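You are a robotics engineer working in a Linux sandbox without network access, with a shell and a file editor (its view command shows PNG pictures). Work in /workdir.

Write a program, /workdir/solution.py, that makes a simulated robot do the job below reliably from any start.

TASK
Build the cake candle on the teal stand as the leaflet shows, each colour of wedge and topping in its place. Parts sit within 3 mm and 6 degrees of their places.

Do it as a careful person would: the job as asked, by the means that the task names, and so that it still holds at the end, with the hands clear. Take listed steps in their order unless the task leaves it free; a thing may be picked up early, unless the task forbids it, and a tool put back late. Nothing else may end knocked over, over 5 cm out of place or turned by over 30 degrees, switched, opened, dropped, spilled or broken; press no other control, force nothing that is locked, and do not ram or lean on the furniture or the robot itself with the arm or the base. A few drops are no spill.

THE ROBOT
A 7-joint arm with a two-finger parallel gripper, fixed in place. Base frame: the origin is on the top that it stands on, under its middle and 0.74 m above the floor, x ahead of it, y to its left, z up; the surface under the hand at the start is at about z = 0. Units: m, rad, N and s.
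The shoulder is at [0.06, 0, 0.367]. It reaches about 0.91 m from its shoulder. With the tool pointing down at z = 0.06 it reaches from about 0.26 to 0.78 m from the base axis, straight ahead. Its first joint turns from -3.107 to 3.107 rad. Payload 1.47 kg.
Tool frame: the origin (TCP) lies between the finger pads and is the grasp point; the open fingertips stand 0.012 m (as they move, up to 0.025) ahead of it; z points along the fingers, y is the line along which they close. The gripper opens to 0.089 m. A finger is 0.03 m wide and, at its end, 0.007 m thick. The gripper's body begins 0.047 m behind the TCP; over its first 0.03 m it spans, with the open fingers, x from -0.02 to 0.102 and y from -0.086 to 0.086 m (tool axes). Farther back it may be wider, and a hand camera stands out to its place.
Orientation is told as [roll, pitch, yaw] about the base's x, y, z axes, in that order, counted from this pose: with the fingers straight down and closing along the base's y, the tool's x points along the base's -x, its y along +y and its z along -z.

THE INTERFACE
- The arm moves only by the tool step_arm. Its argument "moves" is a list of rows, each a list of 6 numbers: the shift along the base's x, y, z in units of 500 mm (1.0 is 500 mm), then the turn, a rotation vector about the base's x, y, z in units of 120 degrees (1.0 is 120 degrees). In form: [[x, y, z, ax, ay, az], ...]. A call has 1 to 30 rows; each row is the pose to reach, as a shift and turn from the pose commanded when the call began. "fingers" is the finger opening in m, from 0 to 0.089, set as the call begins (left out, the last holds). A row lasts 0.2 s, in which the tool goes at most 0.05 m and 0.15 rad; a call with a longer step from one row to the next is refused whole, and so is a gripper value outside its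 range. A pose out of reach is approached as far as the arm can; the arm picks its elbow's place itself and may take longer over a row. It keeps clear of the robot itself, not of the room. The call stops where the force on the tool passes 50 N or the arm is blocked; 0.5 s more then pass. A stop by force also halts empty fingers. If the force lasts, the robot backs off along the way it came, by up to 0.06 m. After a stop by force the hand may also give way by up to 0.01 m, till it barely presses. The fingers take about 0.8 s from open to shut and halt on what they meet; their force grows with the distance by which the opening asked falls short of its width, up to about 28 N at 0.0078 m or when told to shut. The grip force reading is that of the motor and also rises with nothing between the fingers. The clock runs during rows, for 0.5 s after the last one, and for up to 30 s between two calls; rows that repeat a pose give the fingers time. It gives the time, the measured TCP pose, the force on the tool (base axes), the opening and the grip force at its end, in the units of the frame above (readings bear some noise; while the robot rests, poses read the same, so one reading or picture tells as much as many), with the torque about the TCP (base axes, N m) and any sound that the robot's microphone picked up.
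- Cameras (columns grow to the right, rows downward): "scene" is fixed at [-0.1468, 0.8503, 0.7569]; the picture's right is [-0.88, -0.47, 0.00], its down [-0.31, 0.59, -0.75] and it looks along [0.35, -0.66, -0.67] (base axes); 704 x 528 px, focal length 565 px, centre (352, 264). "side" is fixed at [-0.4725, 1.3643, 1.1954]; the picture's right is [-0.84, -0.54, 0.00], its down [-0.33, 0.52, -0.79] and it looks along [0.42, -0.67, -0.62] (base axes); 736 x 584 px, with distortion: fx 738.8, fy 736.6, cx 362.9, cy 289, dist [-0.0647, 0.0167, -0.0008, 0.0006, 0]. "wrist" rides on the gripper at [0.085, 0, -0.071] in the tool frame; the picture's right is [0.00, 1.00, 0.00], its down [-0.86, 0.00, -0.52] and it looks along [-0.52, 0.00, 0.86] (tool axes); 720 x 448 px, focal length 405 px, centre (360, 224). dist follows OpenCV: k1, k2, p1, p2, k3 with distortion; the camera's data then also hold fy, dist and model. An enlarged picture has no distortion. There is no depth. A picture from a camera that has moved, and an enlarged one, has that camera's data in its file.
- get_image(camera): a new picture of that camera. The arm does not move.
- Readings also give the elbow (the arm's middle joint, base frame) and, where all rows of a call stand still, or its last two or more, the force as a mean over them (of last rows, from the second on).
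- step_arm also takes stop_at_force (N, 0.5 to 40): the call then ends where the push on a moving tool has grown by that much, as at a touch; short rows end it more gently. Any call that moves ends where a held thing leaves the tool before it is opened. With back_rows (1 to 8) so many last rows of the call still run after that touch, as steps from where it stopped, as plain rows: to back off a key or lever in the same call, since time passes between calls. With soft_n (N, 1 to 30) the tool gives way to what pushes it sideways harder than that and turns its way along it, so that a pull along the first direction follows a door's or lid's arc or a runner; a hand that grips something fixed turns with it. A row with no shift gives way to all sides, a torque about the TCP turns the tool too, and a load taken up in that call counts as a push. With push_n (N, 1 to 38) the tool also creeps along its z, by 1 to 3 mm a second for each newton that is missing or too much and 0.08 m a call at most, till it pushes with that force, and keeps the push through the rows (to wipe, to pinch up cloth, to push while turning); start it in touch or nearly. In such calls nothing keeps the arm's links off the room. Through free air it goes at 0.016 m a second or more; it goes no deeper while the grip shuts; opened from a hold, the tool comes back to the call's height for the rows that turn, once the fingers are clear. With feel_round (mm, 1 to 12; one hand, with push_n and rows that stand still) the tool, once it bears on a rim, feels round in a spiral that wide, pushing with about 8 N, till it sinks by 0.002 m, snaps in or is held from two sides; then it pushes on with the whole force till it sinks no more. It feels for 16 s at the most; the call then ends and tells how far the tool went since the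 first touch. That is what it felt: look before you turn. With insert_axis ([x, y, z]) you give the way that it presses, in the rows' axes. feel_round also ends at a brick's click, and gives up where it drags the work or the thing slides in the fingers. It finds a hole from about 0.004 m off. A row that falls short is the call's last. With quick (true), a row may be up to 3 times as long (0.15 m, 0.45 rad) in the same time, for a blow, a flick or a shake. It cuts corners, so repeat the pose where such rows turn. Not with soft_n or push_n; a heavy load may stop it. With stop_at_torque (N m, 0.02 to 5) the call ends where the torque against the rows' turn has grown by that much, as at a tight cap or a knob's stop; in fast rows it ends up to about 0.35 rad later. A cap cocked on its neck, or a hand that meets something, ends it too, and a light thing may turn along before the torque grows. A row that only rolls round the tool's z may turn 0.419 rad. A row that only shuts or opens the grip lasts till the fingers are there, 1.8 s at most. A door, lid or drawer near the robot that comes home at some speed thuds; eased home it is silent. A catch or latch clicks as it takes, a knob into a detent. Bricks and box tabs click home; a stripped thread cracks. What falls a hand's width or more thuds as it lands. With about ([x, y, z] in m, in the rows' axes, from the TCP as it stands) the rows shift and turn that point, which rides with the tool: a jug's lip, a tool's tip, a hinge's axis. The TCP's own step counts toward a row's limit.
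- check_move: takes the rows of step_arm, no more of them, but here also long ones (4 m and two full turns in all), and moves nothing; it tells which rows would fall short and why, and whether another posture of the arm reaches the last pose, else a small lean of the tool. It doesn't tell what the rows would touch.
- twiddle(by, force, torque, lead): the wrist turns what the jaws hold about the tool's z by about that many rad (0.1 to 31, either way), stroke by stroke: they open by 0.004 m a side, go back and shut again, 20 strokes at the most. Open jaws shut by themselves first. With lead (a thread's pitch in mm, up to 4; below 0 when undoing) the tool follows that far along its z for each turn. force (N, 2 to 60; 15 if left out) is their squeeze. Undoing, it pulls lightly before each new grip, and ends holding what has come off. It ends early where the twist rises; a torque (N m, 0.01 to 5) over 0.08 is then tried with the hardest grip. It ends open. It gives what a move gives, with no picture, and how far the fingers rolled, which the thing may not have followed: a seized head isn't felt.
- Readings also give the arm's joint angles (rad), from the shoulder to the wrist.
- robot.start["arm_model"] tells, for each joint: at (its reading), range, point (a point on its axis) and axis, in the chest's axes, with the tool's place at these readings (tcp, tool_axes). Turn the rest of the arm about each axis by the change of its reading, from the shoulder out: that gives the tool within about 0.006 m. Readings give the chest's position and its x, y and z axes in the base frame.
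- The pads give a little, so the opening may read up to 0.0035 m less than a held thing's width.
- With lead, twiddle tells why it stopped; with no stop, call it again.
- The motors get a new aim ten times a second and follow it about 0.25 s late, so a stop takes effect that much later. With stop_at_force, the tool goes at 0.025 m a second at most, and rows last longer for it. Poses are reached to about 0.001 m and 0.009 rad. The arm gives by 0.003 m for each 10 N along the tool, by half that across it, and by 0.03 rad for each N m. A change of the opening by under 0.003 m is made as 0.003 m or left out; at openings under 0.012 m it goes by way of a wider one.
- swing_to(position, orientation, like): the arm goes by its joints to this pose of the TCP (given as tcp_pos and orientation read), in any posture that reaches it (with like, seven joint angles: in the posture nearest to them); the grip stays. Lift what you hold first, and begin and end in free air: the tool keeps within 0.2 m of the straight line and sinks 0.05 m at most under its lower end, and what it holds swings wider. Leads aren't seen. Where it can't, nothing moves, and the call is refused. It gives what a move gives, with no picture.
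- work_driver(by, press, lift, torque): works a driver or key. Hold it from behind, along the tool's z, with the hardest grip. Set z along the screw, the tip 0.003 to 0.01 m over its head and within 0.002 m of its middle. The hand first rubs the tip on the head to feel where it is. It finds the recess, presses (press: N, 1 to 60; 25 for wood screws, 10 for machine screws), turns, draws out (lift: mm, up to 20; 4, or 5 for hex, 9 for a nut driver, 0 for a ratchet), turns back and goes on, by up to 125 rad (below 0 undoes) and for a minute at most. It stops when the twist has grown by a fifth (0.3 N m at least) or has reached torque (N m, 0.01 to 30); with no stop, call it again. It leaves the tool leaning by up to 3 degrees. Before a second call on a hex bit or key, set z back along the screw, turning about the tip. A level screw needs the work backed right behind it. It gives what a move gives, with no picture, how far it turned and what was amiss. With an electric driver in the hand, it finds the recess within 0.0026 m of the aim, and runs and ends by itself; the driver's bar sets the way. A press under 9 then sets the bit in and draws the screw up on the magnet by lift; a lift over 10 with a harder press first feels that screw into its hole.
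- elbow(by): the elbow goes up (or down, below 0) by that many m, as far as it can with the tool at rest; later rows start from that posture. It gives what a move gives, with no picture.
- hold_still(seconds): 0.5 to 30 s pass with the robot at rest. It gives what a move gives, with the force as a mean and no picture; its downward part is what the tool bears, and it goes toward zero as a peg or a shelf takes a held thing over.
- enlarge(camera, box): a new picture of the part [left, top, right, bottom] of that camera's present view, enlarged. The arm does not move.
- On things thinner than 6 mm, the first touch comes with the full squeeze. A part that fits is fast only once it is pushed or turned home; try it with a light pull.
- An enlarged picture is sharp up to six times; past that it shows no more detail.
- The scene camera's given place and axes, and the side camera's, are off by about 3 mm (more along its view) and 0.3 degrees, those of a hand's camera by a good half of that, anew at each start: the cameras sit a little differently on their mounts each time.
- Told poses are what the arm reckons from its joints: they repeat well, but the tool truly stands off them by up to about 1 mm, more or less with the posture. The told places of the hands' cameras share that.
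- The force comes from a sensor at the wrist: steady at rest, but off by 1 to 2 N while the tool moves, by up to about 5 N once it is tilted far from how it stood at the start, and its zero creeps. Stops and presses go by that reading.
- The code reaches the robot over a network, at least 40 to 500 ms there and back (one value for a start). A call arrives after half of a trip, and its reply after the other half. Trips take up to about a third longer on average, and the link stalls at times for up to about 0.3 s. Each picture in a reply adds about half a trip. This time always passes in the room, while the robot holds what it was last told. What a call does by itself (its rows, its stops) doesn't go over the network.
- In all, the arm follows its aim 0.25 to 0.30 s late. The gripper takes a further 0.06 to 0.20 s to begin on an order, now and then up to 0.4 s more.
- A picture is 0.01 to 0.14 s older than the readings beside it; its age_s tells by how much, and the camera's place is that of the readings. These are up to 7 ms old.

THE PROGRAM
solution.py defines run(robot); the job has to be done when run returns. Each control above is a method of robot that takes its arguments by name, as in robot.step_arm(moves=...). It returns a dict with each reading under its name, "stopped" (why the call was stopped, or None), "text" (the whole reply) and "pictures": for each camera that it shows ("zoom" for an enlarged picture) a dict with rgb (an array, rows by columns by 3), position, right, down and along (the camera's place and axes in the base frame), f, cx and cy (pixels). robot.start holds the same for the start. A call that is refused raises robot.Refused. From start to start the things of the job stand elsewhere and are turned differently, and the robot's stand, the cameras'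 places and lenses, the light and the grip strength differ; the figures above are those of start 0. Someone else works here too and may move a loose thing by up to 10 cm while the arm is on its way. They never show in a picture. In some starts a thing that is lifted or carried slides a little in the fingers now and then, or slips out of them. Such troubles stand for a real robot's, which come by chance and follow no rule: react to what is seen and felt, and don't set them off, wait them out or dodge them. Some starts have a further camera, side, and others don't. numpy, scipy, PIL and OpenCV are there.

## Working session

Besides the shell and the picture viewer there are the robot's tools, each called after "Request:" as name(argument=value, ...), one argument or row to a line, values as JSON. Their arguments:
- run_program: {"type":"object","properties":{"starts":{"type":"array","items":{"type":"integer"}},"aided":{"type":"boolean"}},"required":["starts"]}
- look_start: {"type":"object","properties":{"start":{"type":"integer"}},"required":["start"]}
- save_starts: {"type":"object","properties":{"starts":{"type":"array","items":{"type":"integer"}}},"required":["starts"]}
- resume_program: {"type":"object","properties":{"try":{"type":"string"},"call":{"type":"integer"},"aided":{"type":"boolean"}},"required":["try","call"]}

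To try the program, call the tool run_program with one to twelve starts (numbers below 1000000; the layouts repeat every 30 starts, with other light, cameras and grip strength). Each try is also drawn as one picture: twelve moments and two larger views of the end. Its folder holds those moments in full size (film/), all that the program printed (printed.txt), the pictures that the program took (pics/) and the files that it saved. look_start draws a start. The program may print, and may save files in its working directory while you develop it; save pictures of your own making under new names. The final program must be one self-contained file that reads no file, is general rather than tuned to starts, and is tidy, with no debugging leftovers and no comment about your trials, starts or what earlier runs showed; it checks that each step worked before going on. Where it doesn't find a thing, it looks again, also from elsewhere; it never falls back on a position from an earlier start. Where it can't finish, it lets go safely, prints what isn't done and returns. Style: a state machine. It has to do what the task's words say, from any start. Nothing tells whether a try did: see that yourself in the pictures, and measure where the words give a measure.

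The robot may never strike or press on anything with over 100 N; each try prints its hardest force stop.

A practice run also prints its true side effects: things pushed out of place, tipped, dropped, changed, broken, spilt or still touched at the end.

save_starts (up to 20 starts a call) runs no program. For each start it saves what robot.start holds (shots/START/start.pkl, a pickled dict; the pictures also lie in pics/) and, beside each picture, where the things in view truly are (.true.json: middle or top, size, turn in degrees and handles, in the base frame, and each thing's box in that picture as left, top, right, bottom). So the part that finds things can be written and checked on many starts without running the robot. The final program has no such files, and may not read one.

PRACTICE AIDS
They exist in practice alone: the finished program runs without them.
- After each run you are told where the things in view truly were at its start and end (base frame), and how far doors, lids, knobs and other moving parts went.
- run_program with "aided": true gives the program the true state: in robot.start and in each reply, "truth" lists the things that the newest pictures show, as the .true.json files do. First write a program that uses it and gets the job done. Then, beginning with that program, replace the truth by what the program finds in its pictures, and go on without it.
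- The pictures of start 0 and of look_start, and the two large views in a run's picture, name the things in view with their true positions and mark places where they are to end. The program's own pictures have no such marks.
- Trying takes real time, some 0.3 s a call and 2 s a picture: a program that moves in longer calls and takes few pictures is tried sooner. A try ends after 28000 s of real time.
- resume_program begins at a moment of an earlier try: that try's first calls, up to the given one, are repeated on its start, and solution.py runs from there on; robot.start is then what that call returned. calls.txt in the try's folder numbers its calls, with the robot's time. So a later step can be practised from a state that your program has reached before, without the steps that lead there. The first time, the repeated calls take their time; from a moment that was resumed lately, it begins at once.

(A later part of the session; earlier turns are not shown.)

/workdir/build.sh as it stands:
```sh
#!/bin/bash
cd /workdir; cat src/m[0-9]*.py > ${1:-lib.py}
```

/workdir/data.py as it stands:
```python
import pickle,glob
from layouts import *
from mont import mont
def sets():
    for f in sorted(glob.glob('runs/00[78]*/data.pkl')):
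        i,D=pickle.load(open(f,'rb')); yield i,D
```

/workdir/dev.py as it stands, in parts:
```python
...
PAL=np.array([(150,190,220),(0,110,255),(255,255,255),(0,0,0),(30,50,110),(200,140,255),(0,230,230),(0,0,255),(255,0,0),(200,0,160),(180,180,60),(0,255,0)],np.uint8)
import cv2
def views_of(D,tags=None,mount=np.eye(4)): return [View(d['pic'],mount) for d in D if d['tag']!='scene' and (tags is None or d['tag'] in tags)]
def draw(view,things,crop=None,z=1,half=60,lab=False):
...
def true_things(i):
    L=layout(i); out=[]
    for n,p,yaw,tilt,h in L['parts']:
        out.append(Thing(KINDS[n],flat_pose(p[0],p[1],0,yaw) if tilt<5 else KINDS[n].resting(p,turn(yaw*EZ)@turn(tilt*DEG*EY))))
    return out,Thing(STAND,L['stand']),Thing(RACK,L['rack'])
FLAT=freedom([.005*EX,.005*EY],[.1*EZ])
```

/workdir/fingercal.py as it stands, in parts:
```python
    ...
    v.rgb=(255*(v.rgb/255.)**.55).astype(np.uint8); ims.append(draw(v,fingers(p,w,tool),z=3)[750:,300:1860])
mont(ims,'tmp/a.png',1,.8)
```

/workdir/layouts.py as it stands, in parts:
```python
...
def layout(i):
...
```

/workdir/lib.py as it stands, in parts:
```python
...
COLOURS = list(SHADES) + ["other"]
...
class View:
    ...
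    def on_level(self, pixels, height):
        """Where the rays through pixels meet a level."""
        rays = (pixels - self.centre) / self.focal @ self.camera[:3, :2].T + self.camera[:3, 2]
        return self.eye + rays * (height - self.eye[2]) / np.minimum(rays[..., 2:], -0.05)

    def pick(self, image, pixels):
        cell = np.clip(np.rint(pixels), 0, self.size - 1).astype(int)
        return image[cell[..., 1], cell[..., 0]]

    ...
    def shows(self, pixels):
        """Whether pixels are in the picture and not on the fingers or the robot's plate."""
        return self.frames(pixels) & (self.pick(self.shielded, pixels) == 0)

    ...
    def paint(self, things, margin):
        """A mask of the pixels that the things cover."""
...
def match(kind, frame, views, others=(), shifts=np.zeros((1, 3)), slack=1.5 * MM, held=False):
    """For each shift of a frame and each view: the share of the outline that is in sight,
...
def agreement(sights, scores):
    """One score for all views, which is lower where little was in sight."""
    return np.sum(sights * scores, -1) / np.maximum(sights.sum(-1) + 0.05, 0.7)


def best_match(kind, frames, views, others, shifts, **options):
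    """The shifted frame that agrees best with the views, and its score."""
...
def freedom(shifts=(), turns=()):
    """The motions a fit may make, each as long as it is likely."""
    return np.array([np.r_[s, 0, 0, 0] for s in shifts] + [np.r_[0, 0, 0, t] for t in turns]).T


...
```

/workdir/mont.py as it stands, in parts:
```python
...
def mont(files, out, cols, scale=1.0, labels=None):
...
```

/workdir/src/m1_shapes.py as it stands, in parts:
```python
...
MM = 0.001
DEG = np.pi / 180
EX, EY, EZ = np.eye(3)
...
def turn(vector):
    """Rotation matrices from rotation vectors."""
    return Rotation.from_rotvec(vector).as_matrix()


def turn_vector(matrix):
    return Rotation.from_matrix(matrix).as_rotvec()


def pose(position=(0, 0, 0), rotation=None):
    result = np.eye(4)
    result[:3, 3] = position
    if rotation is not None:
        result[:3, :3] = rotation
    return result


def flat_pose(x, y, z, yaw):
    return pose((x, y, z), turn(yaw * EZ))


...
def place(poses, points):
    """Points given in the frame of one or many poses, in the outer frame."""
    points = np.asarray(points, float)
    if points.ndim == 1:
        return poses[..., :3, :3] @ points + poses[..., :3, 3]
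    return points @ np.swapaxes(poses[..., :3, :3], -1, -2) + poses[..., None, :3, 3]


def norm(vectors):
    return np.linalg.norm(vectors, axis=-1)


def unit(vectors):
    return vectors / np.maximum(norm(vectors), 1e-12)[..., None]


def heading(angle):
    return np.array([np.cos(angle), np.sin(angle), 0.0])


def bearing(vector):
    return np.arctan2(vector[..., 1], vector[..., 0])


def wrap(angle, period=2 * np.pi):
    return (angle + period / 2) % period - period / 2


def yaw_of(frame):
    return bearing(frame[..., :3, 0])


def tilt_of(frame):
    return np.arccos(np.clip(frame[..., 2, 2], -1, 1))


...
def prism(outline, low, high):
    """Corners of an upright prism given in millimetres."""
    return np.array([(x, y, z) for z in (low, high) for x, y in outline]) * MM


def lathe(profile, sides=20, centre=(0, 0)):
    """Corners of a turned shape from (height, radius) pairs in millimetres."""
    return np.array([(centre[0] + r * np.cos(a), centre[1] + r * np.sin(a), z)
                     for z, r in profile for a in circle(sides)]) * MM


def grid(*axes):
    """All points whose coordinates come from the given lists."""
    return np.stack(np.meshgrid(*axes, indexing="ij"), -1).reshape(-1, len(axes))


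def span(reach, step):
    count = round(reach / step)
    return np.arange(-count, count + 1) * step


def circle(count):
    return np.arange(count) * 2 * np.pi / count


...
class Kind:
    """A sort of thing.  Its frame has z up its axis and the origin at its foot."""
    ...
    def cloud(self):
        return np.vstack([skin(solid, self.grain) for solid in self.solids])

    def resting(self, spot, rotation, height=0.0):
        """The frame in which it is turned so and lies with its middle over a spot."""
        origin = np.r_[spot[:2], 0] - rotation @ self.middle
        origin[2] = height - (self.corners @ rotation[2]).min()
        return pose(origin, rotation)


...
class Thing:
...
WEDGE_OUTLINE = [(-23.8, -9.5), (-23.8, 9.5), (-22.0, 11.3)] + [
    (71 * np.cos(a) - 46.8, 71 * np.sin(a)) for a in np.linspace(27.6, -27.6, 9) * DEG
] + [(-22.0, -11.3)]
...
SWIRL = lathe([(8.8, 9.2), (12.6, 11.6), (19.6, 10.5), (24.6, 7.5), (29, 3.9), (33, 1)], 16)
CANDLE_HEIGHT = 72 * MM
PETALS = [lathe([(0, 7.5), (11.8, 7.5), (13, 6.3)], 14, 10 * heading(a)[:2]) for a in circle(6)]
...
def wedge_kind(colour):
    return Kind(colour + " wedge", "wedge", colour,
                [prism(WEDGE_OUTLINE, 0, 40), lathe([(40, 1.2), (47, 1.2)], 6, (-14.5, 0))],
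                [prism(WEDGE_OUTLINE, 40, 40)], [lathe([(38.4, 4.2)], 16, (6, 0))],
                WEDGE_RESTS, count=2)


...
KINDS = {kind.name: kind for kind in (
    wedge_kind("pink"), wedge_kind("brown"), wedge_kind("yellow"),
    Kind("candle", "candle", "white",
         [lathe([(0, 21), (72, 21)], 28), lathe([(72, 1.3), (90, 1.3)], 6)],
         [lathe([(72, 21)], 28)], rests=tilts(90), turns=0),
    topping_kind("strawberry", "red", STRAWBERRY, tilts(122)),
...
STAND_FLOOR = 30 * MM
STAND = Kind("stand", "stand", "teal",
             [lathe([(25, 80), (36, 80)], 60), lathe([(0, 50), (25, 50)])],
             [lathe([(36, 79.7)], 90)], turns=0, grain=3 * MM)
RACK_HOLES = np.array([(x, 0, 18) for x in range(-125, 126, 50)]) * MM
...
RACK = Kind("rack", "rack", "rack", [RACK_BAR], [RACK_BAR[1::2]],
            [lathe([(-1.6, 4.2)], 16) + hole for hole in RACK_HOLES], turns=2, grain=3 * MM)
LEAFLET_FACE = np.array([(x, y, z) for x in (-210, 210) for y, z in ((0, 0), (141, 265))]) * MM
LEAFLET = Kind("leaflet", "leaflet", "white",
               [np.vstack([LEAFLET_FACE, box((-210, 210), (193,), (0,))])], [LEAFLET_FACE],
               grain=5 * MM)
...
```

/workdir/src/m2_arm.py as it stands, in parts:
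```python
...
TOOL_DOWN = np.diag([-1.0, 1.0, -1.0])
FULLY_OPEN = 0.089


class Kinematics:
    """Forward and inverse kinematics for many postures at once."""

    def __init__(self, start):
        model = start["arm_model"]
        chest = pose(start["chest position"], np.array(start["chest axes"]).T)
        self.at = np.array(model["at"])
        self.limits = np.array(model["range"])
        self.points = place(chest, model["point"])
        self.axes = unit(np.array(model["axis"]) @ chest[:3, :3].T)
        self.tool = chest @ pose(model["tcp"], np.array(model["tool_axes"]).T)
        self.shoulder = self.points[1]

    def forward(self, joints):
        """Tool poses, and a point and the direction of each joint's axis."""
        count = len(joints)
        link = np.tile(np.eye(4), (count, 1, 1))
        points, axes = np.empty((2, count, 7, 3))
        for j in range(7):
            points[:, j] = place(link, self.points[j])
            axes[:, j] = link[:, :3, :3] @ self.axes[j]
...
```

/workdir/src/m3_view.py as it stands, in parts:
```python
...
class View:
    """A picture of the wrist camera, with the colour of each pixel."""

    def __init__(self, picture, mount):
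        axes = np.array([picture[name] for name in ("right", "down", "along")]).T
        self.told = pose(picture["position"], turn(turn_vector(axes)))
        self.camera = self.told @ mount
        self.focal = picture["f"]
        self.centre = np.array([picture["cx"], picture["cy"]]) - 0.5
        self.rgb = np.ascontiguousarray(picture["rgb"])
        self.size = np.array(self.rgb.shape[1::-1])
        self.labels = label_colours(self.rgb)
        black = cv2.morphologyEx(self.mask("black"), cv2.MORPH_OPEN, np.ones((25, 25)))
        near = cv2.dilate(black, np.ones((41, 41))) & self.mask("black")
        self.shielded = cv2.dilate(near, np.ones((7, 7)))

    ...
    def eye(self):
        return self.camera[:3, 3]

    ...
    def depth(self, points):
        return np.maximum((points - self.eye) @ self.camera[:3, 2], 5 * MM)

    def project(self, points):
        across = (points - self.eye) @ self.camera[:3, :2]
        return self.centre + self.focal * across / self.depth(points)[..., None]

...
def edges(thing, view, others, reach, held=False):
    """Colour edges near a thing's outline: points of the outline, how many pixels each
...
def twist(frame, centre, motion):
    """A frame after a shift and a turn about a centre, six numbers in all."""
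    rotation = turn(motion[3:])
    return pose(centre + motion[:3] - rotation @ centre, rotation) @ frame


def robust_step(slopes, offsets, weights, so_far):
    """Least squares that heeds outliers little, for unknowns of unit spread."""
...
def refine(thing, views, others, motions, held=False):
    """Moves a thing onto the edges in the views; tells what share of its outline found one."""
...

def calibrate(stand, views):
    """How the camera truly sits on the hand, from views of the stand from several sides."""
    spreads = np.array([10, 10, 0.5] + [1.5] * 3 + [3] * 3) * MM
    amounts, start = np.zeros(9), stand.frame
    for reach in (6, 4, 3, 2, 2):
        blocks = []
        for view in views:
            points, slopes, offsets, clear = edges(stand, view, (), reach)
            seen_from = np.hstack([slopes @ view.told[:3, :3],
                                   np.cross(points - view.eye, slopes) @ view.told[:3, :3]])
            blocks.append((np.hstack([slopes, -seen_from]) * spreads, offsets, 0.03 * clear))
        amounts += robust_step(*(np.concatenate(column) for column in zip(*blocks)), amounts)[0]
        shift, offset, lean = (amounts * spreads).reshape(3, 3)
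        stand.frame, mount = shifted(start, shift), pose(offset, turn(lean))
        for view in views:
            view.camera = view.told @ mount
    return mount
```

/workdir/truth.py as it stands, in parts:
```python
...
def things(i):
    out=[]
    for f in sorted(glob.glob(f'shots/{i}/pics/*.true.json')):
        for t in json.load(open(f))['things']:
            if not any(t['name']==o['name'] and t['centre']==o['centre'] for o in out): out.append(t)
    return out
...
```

```bash
cd /workdir && python3 - <<'E'
s=open('src/m3_view.py').read()
s=s[:s.index('def calibrate(')]+'''def calibrate(views):
    """How the camera truly sits on the hand, from the outline of the fingers in the views."""
    spreads = np.array([1.5] * 3 + [2] * 3) * MM
    amounts = np.zeros(6)
    for reach in (10, 6, 4, 3, 2):
        blocks = []
        for view, side in itertools.product(views, (1, -1)):
            pad = pose((0, side * view.opening / 2, fingertip(view.opening)))
            points, slopes, offsets, clear = edges(Thing(FINGERS[side], view.tool @ pad), view,
                                                   (), reach, held=True)
            clear *= place(np.linalg.inv(view.tool @ pad), points)[:, 2] > -0.03
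            moved = np.hstack([slopes @ view.told[:3, :3],
                               np.cross(points - view.eye, slopes) @ view.told[:3, :3]])
            blocks.append((-moved * spreads, offsets, 0.1 * clear))
        amounts += robust_step(*(np.concatenate(column) for column in zip(*blocks)), amounts)[0]
        mount = twist(np.eye(4), np.zeros(3), amounts * spreads)
        for view in views:
            view.camera = view.told @ mount
    return mount
'''
s=s.replace('''    def __init__(self, picture, mount):
''','''    def __init__(self, picture, mount, tool, opening):
        self.tool, self.opening = tool, opening
''')
open('src/m3_view.py','w').write(s)
s=open('src/m2_arm.py').read()
s=s.replace('''FULLY_OPEN = 0.089
''','''FULLY_OPEN = 0.089
CAMERA = pose((0.085, 0, -0.071), turn(-31.1 * DEG * EY) @ turn(90 * DEG * EZ))


def fingertip(opening):
    """How far the fingertips stand ahead of the TCP."""
    return np.sqrt(0.0547 ** 2 - ((opening - 0.017) / 2) ** 2) - 0.0292


def finger_kind(side):
    """One finger's rubber, plate and backing, from the middle of its tip's inner edge."""
    pieces = []
    for half, end, corner, faces in ((13.9, -1.6, 1.5, (0.1, 2.1)), (15.7, -0.6, 3, (2.1, 7.3)),
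                                     (8.5, -9.3, 3.5, (5, 13.7))):
        arc = [(half - corner * (1 - np.cos(a)), end - corner * (1 - np.sin(a)))
               for a in np.linspace(0, 90 * DEG, 4)] + [(half, -40)]
        pieces.append(np.array([(way * x, side * y, z) for x, z in arc for way in (1, -1)
                                for y in faces]) * MM)
    return Kind("finger", "finger", "black", pieces, pieces)


FINGERS = {side: finger_kind(side) for side in (1, -1)}
''')
open('src/m2_arm.py','w').write(s)
s=open('dev.py').read()
s=s.replace("View(d['pic'],mount)","View(d['pic'],mount,d['tool'],d['opening'])")
open('dev.py','w').write(s)
E
./build.sh; cat > tmp/a.py <<'E'
import sys; sys.path.insert(0,'.')
from dev import *
print(CAMERA.round(3))
MT={}; SS=[]
for i,D in sets():
    V=views_of(D,['survey','cal']); t=time.time(); m=MT[i]=calibrate(V); print(i,(m[:3,3]*1e3).round(2),(turn_vector(m[:3,:3])*1e3).round(1),round(time.time()-t,2))
    SS.append((i,D,views_of(D,None,m)))
pickle.dump(MT,open('tmp/mounts.pkl','wb'))
def test(names,label):
    Q=[];E=[]
    for i,D,V in SS:
        P,S,R=true_things(i)
        for t in P+[S,R]:
            if t.kind.name not in names or tilt_of(t.frame)>.1: continue
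            others=[o for o in P+[S,R] if o is not t]
            for v in V:
                u=v.project(t.middle)
                if v.depth(t.middle)>.3 or not(100<u[0]<620 and 50<u[1]<290): continue
                T=Thing(t.kind,t.frame); q=refine(T,[v],others,FLAT); q=refine(T,[v],others,FLAT); Q.append(q)
                e=(T.frame-t.frame)[:3,3]*1e3; away=unit((t.middle-v.eye)*[1,1,0]); E.append([e@away,e@np.cross(EZ,away),wrap(yaw_of(T.frame)-yaw_of(t.frame))/DEG])
    print(label,len(Q),'q %.3f'%np.mean(Q),'err',np.median(E,0).round(2),(1.48*np.median(np.abs(E-np.median(E,0)),0)).round(2))
K=KINDS['candle']
for h in(68,69,70,71,72):
    for r in(19.5,20,20.5,21): K.painted=[lathe([(h,r)],28)]; test(['candle'],(h,r))
W=['pink wedge','brown wedge','yellow wedge']
O=np.array(WEDGE_OUTLINE)
import scipy
def inset(O,d):
    s=np.roll(O,-1,0)-O; n=unit(s[:,::-1]*(1,-1)); n*=np.sign((n*O).sum(1))[:,None]; m=n+np.roll(n,1,0); return O-d*m/((m*n).sum(1))[:,None]
for h,d in((40,0),(40,.3),(40,.6),(40,1),(39.5,0),(39.5,.3),(39,0)):
    for n in W: KINDS[n].painted=[prism(inset(O,d),h,h)]
    test(W,(h,d))
for n in W: KINDS[n].painted=[prism(inset(O,.3),40,40)]
for h,r in((38.4,4.2),(40,5.8),(40,5.5),(40,5.2)):
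    for n in W: KINDS[n].holes=[lathe([(h,r)],16,(6,0))]
    test(W,('hole',h,r))
for n in('strawberry','blueberry','cream swirl','flower','stand','rack'): test([n],n)
E
python3 tmp/a.py
```

```text
[[ 0.    -0.856 -0.517  0.085]
 [ 1.     0.     0.     0.   ]
 [ 0.    -0.517  0.856 -0.071]
 [ 0.     0.     0.     1.   ]]
1 [-0.   -1.56 -1.79] [0.2 0.2 0.3] 0.11
5 [-1.3   0.47 -0.18] [ 0.1 -0.2  0.5] 0.12
7 [ 0.58 -1.31 -2.3 ] [ 0.2  0.4 -0.2] 0.12
10 [-0.04 -0.29  0.52] [ 0.1 -0.4 -0.1] 0.12
14 [ 1.55 -0.92  1.9 ] [0.2 0.2 1. ] 0.12
16 [-1.07  1.24  1.99] [-0.1 -0.3 -0.2] 0.12
18 [-0.22 -1.26  0.51] [0.4 0.4 0. ] 0.08
19 [-0.15 -1.09 -1.27] [ 0.1 -0.1  0.7] 0.12
24 [1.86 0.05 0.8 ] [ 0.   0.6 -0.1] 0.11
(68, 19.5) 8 q 0.598 err [ 0.23 -0.4  -0.24] [0.4  0.44 0.98]
(68, 20) 8 q 0.618 err [ 0.29 -0.57 -0.13] [0.39 0.67 2.21]
(68, 20.5) 8 q 0.450 err [-0.28 -0.35  0.42] [0.47 0.41 1.57]
(68, 21) 8 q 0.388 err [-1.02 -0.26  0.53] [0.43 0.21 1.09]
(69, 19.5) 8 q 0.708 err [-0.29 -0.42 -0.42] [0.4  0.5  0.86]
(69, 20) 8 q 0.550 err [-0.44 -0.65 -0.71] [0.63 0.48 2.43]
(69, 20.5) 8 q 0.430 err [-0.91 -0.3   1.08] [0.51 0.3  1.57]
(69, 21) 8 q 0.308 err [-0.29  0.08  0.48] [1.96 0.62 2.01]
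(70, 19.5) 8 q 0.729 err [-0.83 -0.43 -0.57] [0.46 0.57 1.69]
(70, 20) 8 q 0.486 err [-1.15 -0.68 -0.36] [0.84 0.43 0.95]
(70, 20.5) 8 q 0.371 err [-0.98 -0.38  0.43] [1.1  0.46 1.47]
(70, 21) 8 q 0.289 err [-0.55 -0.4  -0.1 ] [1.86 0.33 2.46]
(71, 19.5) 8 q 0.685 err [-1.35 -0.44 -0.17] [0.49 0.68 1.78]
(71, 20) 8 q 0.442 err [-1.57 -0.58  0.  ] [0.68 0.52 1.28]
(71, 20.5) 8 q 0.346 err [-1.38 -0.35  1.25] [1.31 0.33 0.7 ]
(71, 21) 8 q 0.242 err [ 0.25 -0.54 -0.33] [0.94 0.51 2.33]
(72, 19.5) 8 q 0.610 err [-1.89 -0.58  0.56] [0.61 0.58 2.43]
(72, 20) 8 q 0.424 err [-2.36 -0.48  0.66] [0.91 0.54 1.35]
(72, 20.5) 8 q 0.277 err [-0.77 -0.41 -0.65] [0.9  0.3  0.87]
(72, 21) 8 q 0.230 err [-0.14 -0.59 -0.17] [0.75 0.5  1.7 ]
(40, 0) 41 q 0.596 err [ 0.12 -0.21 -0.02] [1.19 0.92 0.55]
(40, 0.3) 41 q 0.760 err [ 0.07 -0.25 -0.08] [1.06 0.83 0.38]
(40, 0.6) 41 q 0.739 err [ 0.04 -0.24 -0.01] [0.81 0.75 0.39]
(40, 1) 41 q 0.577 err [ 0.04 -0.12 -0.53] [0.87 0.94 0.99]
(39.5, 0) 41 q 0.637 err [ 0.51 -0.15 -0.03] [1.3  0.89 0.57]
(39.5, 0.3) 41 q 0.788 err [ 0.34 -0.24 -0.03] [0.74 0.79 0.33]
(39, 0) 41 q 0.661 err [ 0.75 -0.08 -0.05] [1.2  0.98 0.54]
('hole', 38.4, 4.2) 41 q 0.760 err [ 0.07 -0.25 -0.08] [1.06 0.83 0.38]
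('hole', 40, 5.8) 41 q 0.739 err [ 0.06 -0.25 -0.1 ] [0.97 0.83 0.42]
('hole', 40, 5.5) 41 q 0.738 err [ 0.06 -0.25 -0.06] [0.96 0.84 0.36]
('hole', 40, 5.2) 41 q 0.730 err [ 0.06 -0.26 -0.02] [1.02 0.86 0.33]
strawberry 12 q 0.686 err [-0.1  -0.17  0.27] [0.99 0.42 2.44]
blueberry 16 q 0.848 err [ 0.74  0.08 -0.  ] [0.57 0.88 0.91]
cream swirl 15 q 0.440 err [0.37 0.04 3.89] [1.35 0.87 3.2 ]
flower 13 q 0.657 err [0.17 0.28 0.29] [0.54 0.75 0.54]
stand 29 q 0.597 err [-0.08 -0.2  -1.  ] [1.02 0.39 2.99]
rack 6 q 0.744 err [ 0.27 -0.23  0.16] [1.14 0.74 0.07]
```

```bash
cd /workdir && python3 - <<'E'
s=open('src/m1_shapes.py').read()
s=s.replace("[prism(WEDGE_OUTLINE, 40, 40)]","[prism(0.985 * np.array(WEDGE_OUTLINE), 39.6, 39.6)]")
s=s.replace("CANDLE_HEIGHT = 72 * MM","CANDLE_HEIGHT = 70 * MM").replace('''[lathe([(0, 21), (72, 21)], 28), lathe([(72, 1.3), (90, 1.3)], 6)],
         [lathe([(72, 21)], 28)]''','''[lathe([(0, 21), (68.5, 21), (70, 19.5)], 28), lathe([(70, 1.3), (90, 1.3)], 6)],
         [lathe([(69.4, 19.6)], 28)]''')
open('src/m1_shapes.py','w').write(s)
E
cat > src/m4_find.py <<'E'


# ---------------------------------------------------------------- finding things

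ON_TABLE = freedom((5 * MM * EX, 5 * MM * EY), (0.1 * EZ,))
BARE = ("wood", "rack")


def square(reach, step):
    return grid(span(reach, step), span(reach, step), [0])


def colour_share(views, points, colours):
    """In how many views each point has one of the colours, and in how many it is in sight."""
    hits = sights = 0
    for view in views:
        pixels = view.project(points)
        shown = view.shows(pixels)
        hits, sights = hits + shown * view.pick(view.mask(*colours), pixels), sights + shown
    return hits.astype(int), sights


def best_views(views, point, count=4):
    showing = [view for view in views if view.shows(view.project(point))]
    return sorted(showing, key=lambda view: norm(view.eye - point))[:count]


def spots(kind, views, known):
    """Middles of patches of a kind's colour and about its size, apart from known things."""
    painted = np.vstack(kind.painted)
    height, half = painted[:, 2].mean(), np.ptp(painted[:, :2], axis=0).min() / 2
    found = []
    for view in views:
        mask = view.mask(kind.colour) & ~view.paint(known, 1)
        contours = cv2.findContours(mask, cv2.RETR_EXTERNAL, cv2.CHAIN_APPROX_SIMPLE)[0]
        cv2.drawContours(mask, contours, -1, 1, -1)
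        inner = cv2.GaussianBlur(cv2.distanceTransform(mask, cv2.DIST_L2, 5), (0, 0), 1.5)
        rows, columns = np.nonzero((inner >= cv2.dilate(inner, np.ones((9, 9)))) & (inner > 1.5))
        points = view.on_level(np.c_[columns, rows], height)
        size = (inner[rows, columns] + 1) * view.depth(points) / view.focal / half
        found += [(abs(s - 1), p) for s, p in zip(size, points)
                  if 0.4 < s < 1.5 and norm(p[:2]) < 1.1]
    kept = []
    for _, point in sorted(found, key=lambda entry: entry[0]):
        if all(norm(point - other) > 0.7 * half for other in kept):
            kept.append(point)
    return kept


def rest_frames(kind, spot):
    """The ways a thing may stand or lie at a spot of the table."""
    yaws = np.arange(0, 360 / kind.turns, 10) * DEG if kind.turns else [0]
    rotations = [turn(yaw * EZ) for yaw in yaws]
    if kind.family == "topping":
        rotations += [turn(yaw * EZ) @ turn(rest) for rest in kind.rests for yaw in circle(16)]
    return [kind.resting(spot, rotation) for rotation in rotations]


def locate(kind, spot, views, others, reach=10 * MM):
    """The thing near a spot of the table that fits the views best, and its score."""
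    views = best_views(views, np.r_[spot[:2], kind.middle[2]])
    if not views:
        return None, 0.0
    others = [o for o in others if norm((o.middle - spot)[:2]) < o.kind.radius + 0.15]
    frames = rest_frames(kind, spot)
    thing = Thing(kind, best_match(kind, frames, views, others, square(reach, reach / 6))[0])
    refine(thing, views, others, ON_TABLE)
    return thing, agreement(*match(kind, thing.frame, views, others))[0]


def stands_on_table(thing, views):
    """Whether there is bare table round a thing, as there isn't round a printed figure."""
    ring = thing.middle * (1, 1, 0) + np.array(
        [(thing.kind.radius + 12 * MM) * heading(a) for a in circle(24)])
    hits, sights = colour_share(views, ring, BARE)
    return hits.sum() > 0.3 * sights.sum()


def find(kind, views, known, count):
    """The likeliest few things of a kind on the table, apart from the known ones."""
    found = []
    for spot in spots(kind, views, known):
        others = known + [thing for _, thing in found]
        if any(norm((thing.middle - spot)[:2]) < kind.radius / 2 for _, thing in found):
            continue
        if not stands_on_table(Thing(kind, kind.resting(spot, np.eye(3))), views):
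            continue
        thing, score = locate(kind, spot, views, others, max(10 * MM, kind.radius / 3))
        if score > 0.5 and all(norm(thing.middle - other.middle) > 14 * MM for other in others):
            found.append((score, thing))
    found.sort(key=lambda entry: -entry[0])
    if DEBUG: print(kind.name, [(round(s, 2), t.middle.round(2).tolist()) for s, t in found[count:]], [round(s, 2) for s, t in found[:count]])
    return [thing for _, thing in found[:count]]


def find_leaflet(views, stand):
    """The leaflet behind the stand: paper along its margins, bare table before its foot."""
    left, top_left, right, top_right = LEAFLET_FACE + np.array(
        [(8, 4, 8), (8, 0, 0), (-8, 4, 8), (-8, 0, 0)]) * MM
    paper = np.vstack([np.linspace(left, right, 12), np.linspace(left, top_left, 7)[1:5],
                       np.linspace(right, top_right, 7)[1:5]])
    table = np.vstack([grid(span(200, 50), [-10], [0]),
                       grid([-245, -222, 222, 245], [5, 25], [0])]) * MM

    def best(frames):
        shares = []
        for points, colours in ((paper, ("white",)), (table, BARE)):
            hits, sights = colour_share(views, place(frames, points), colours)
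            shares.append(np.where(sights > 0, hits / np.maximum(sights, 1), 0.5).mean(1))
        scores = shares[0] * shares[1]
        return frames[scores.argmax()], scores.max()

    turned = np.array([flat_pose(*stand.middle[:2], 0, yaw) for yaw in circle(90)])
    shifts = np.array([pose(s) for s in grid(span(0.14, 0.02), np.arange(0.1, 0.34, 0.012), [0])])
    frame = best((turned[:, None] @ shifts).reshape(-1, 4, 4))[0]
    frame, score = best(frame @ np.array([flat_pose(x, y, 0, yaw) for x, y, yaw in grid(
        span(0.02, 0.004), span(0.012, 0.003), span(4 * DEG, DEG))]))
    if DEBUG: print('leaflet', score)
    if score < 0.7:
        return None
    leaflet = Thing(LEAFLET, frame)
    refine(leaflet, views, (), ON_TABLE)
    return leaflet


def find_rack(views, known):
    """The wooden bar with holes that lies among the parts."""
    ticks = span(1.0, 5 * MM)
    cells = grid(ticks, ticks, [RACK_HOLES[0, 2]])
    hits, sights = colour_share(views, cells, ("rack",))
    patches, count = ndimage.label(ndimage.binary_opening(
        (hits > 0.5 * sights).reshape(len(ticks), -1), np.ones((3, 3))))
    found = []
    for number in range(1, count + 1):
        patch = cells[patches.ravel() == number]
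        if len(patch) < 150:
            continue
        middle = patch.mean(0)
        along = np.linalg.svd(patch - middle, full_matrices=False)[2][0]
        frames = [flat_pose(*middle[:2], 0, bearing(along) + d) for d in span(2 * DEG, DEG)]
        shifts = grid(span(0.06, 0.003), span(0.006, 0.003), [0]) @ frames[2][:3, :3].T
        near = best_views(views, middle)
        frame, score = best_match(RACK, frames, near, known, shifts, slack=4 * MM)
        rack = Thing(RACK, frame)
        found.append((score * refine(rack, near, known, ON_TABLE), rack))
    if DEBUG: print('rack', [round(s, 2) for s, t in found])
    score, rack = max(found, key=lambda entry: entry[0], default=(0, None))
    return rack if score > 0.3 else None


def rib_bearing(stand, views):
    """The direction of one of the stand's six ribs, which show as dark lines."""
    angles = circle(720)
    polar = grid(angles, np.arange(32, 68) * MM)
    points = stand.frame[:3, 3] + np.c_[polar[:, 1] * np.cos(polar[:, 0]),
                                        polar[:, 1] * np.sin(polar[:, 0]),
                                        np.full(len(polar), STAND_FLOOR + MM)]
    wave = 0
    for view in views:
        pixels = view.project(points)
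        light = np.log(view.pick(view.rgb, pixels)[:, 1] + 4.0).reshape(len(angles), -1)
        whole = view.shows(pixels).reshape(len(angles), -1).all(1)
        light = np.median(light, 1)
        dark = np.maximum(ndimage.median_filter(light, 41, mode="wrap") - light, 0) * whole
        sixths = (dark.reshape(6, -1) * np.exp(6j * angles[:120])).sum(1)
        pairs = unit(np.c_[sixths.real, sixths.imag]) @ (1, 1j) * np.sqrt(
            np.minimum(abs(sixths), np.roll(abs(sixths), 3)))
        wave += pairs.sum() / view.depth(stand.middle) ** 2
    return np.angle(wave) / 6


def foreign_points(views, known):
    """Points over the table that look taken up by something other than the known things."""
    ticks = span(1.0, 12 * MM)
    cells = grid(ticks, ticks, [0])
    hits, sights = colour_share(views, cells, ("wood",))
    wooden = ndimage.binary_opening((hits > 0.7 * sights).reshape(len(ticks), -1), np.ones((3, 3)))
    walls = ConvexHull(cells[wooden.ravel(), :2]).equations

    def over_table(points):
        return (points[:, :2] @ walls[:, :2].T + walls[:, 2]).max(1) < -15 * MM

    columns = cells[over_table(cells)]
    points = (columns[:, None] + np.arange(0.02, 0.16, 0.012)[:, None] * EZ).reshape(-1, 3)
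    taken, clear = np.zeros((2, len(points)), int)
    for view in views:
        explained = view.paint(known, 6) | view.mask("wood") | view.shielded
        strange = cv2.dilate(cv2.morphologyEx(1 - explained, cv2.MORPH_OPEN, np.ones((7, 7))),
                             np.ones((7, 7)))
        pixels = view.project(points)
        odd = view.pick(strange, pixels) > 0
        taken += view.frames(pixels) & odd & over_table(view.on_level(pixels, 0))
        clear += view.frames(pixels) & ~odd & (view.pick(view.mask("wood"), pixels) > 0)
    return points[(taken > 0) & (clear == 0)], cells[wooden.ravel() & (hits == sights)]
DEBUG = False
E
./build.sh; cat > findtest.py <<'E'
from dev import *
lib.DEBUG=True
MT=pickle.load(open('tmp/mounts.pkl','rb')); ims=[]
for i,D in sets():
    if len(sys.argv)>1 and str(i) not in sys.argv[1:]: continue
    print('=====',i); V=views_of(D,['survey'],MT[i]); P,S0,R0=true_things(i); t0=time.time(); L0=layout(i).get('leaflet')
    S=find(STAND,V[:1],[],1)[0]; L=find_leaflet(V,S); R=find_rack(V,[S,L]); t1=time.time()
    err=lambda a,b:(((a-b)[:2,3]*1e3).round(1).tolist(),round(wrap(yaw_of(a)-yaw_of(b),np.pi)/DEG,1))
    print('stand',err(S.frame,S0.frame),'rack',err(R.frame,R0.frame),'leaflet',err(L.frame@pose((0,.0965,0)),L0) if L0 is not None else None,'ribs',[round(wrap(rib_bearing(S,vv)-yaw_of(S0.frame),np.pi/3)/DEG,1) for vv in [V[:1]]+[[v] for v in views_of(D,['stand'],MT[i])]])
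    known=[S,L,R]; lib.DEBUG=False
    for k in KINDS.values(): known+=find(k,V,known,k.count)
    t2=time.time(); F,free=foreign_points(V,known); lib.DEBUG=True
    out=[]
    for p in P:
        c=[t for t in known if t.kind is p.kind]; t=min(c,key=lambda t:norm(t.middle-p.middle)) if c else None
        e=norm((t.middle-p.middle)[:2])*1e3 if t else 999; dy=wrap(yaw_of(t.frame)-yaw_of(p.frame))/DEG if t and p.kind.family=='wedge' else 0; dt=(tilt_of(t.frame)-tilt_of(p.frame))/DEG if t else 0
        if e>3 or abs(dy)>3 or abs(dt)>10: out.append((p.kind.name,round(e,1),round(dy),round(dt),round(tilt_of(p.frame)/DEG)))
    print(len(known)-3,out,'t %.1f %.1f %.1f'%(t1-t0,t2-t1,time.time()-t2))
    im=np.full((450,600,3),255,np.uint8); Si=np.linalg.inv(S0.frame)
    def dot(p,c):
        for u in place(Si,p): cv2.circle(im,(int(350+u[0]*400),int(220-u[1]*400)),1,c(u),-1)
    dot(free,lambda u:(170,210,230)); dot(F[np.argsort(F[:,2])],lambda u:(0,0,int(u[2]*1600)))
    for t in known: dot(place(t.frame,t.kind.cloud[::20]),lambda u:tuple(map(int,PAL[COLOURS.index(t.kind.colour)]*.8)))
    ims.append(im)
mont(ims,'tmp/a.png',3)
E
python3 findtest.py
```

```text
===== 1
stand [] [np.float64(0.94)]
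leaflet 1.0
rack [np.float64(0.04), np.float64(0.83)]
stand ([-2.0, 0.3], np.float64(89.2)) rack ([-2.0, 0.6], np.float64(0.1)) leaflet None ribs [np.float64(-0.1), np.float64(0.2), np.float64(-0.0), np.float64(0.6)]
14 [('strawberry', np.float64(3.2), 0, 0, 0), ('yellow wedge', np.float64(3.1), 0, 0, 0), ('strawberry', np.float64(6.5), 0, 0, 122), ('cream swirl', np.float64(3.1), 0, -128, 128)] t 1.2 6.9 0.2
===== 5
stand [] [np.float64(0.94)]
leaflet 0.95
rack [np.float64(0.79)]
stand ([0.1, 0.3], np.float64(-45.4)) rack ([0.2, 0.8], np.float64(0.1)) leaflet ([7.1, 4.3], np.float64(-0.1)) ribs [np.float64(0.2), np.float64(0.3), np.float64(0.2), np.float64(0.6)]
14 [('strawberry', np.float64(4.4), 0, 0, 122), ('cream swirl', np.float64(5.7), 0, -75, 128)] t 1.0 4.7 0.1
===== 7
stand [] [np.float64(0.94)]
leaflet 0.95
rack [np.float64(0.73)]
stand ([-0.6, -0.0], np.float64(-46.1)) rack ([-0.4, 0.3], np.float64(0.1)) leaflet ([6.3, 4.3], np.float64(-0.1)) ribs [np.float64(0.1), np.float64(0.1), np.float64(0.0), np.float64(0.6)]
14 [('cream swirl', np.float64(5.3), 0, -75, 128)] t 1.1 6.5 0.2
===== 10
stand [] [np.float64(0.94)]
leaflet 0.8613970588235293
rack [np.float64(0.84)]
stand ([-1.1, -1.6], np.float64(-45.1)) rack ([-0.6, 0.0], np.float64(-0.0)) leaflet None ribs [np.float64(0.1), np.float64(0.1), np.float64(-0.1), np.float64(0.3)]
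14 [('blueberry', np.float64(3.8), 0, 45, 82)] t 1.1 8.6 0.2
===== 14
stand [] [np.float64(0.94)]
leaflet 0.8661764705882352
rack [np.float64(0.75)]
stand ([5.9, 5.5], np.float64(-0.7)) rack ([2.1, 0.8], np.float64(-0.4)) leaflet ([0.3, -2.1], np.float64(0.4)) ribs [np.float64(-1.2), np.float64(-0.9), np.float64(-1.0), np.float64(-0.4)]
14 [('strawberry', np.float64(3.3), 0, 0, 122), ('blueberry', np.float64(4.8), 0, 127, 0)] t 1.2 10.9 0.2
===== 16
stand [] [np.float64(0.94)]
leaflet 0.975
rack [np.float64(0.84)]
stand ([1.0, 0.5], np.float64(-89.6)) rack ([1.0, 0.4], np.float64(-0.1)) leaflet None ribs [np.float64(-0.1), np.float64(-0.2), np.float64(-0.1), np.float64(0.5)]
14 [('blueberry', np.float64(3.7), 0, -45, 127), ('strawberry', np.float64(3.6), 0, 0, 122)] t 0.8 5.0 0.1
===== 18
stand [] [np.float64(0.94)]
leaflet 1.0
rack [np.float64(0.71)]
stand ([-1.1, -0.5], np.float64(44.0)) rack ([-2.6, 0.5], np.float64(0.0)) leaflet None ribs [np.float64(-0.1), np.float64(0.3), np.float64(-0.1), np.float64(-0.0)]
14 [('blueberry', np.float64(2.4), 0, 45, 82), ('yellow wedge', np.float64(3.2), 0, 0, 0)] t 0.7 3.7 0.1
===== 19
stand [] [np.float64(0.94)]
leaflet 1.0
rack [np.float64(0.57)]
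stand ([0.1, 0.9], np.float64(-45.1)) rack ([0.1, 1.2], np.float64(0.0)) leaflet None ribs [np.float64(0.0), np.float64(0.3), np.float64(-0.1), np.float64(0.4)]
14 [('strawberry', np.float64(3.8), 0, 0, 122)] t 0.8 5.1 0.2
===== 24
stand [] [np.float64(0.94)]
leaflet 0.975
rack [np.float64(0.8)]
stand ([-4.3, 4.5], np.float64(-44.8)) rack ([0.5, 0.3], np.float64(0.3)) leaflet None ribs [np.float64(0.2), np.float64(0.2), np.float64(0.1), np.float64(0.4)]
14 [('cream swirl', np.float64(4.1), 0, 0, 53), ('strawberry', np.float64(3.4), 0, 0, 122)] t 1.1 7.1 0.2
```

```bash
cd /workdir && cat > tmp/b.py <<'E'
import sys; sys.path.insert(0,'.')
from dev import *
MT=pickle.load(open('tmp/mounts.pkl','rb')); ims=[]
for i,D in sets():
    if i not in(14,24,5): continue
    V=views_of(D,['survey'],MT[i]); P,S0,R0=true_things(i)
    S=find(STAND,V[:1],[],1)[0]; L=find_leaflet(V,S)
    if i!=5: ims.append(draw(V[0],[S],S.middle,3,100)); ims.append(draw(V[0],[S0],S.middle,3,100))
    else:
        LEAFLET.painted=LEAFLET.solids
        for v in(V[1],V[4]): ims.append(cv2.resize(draw(v,[L],None,2)[200:,640:],(600,600)))
        LEAFLET.painted=[LEAFLET_FACE]
mont(ims,'tmp/b.png',3)
E
python3 tmp/b.py
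```

```text
(no output)
```

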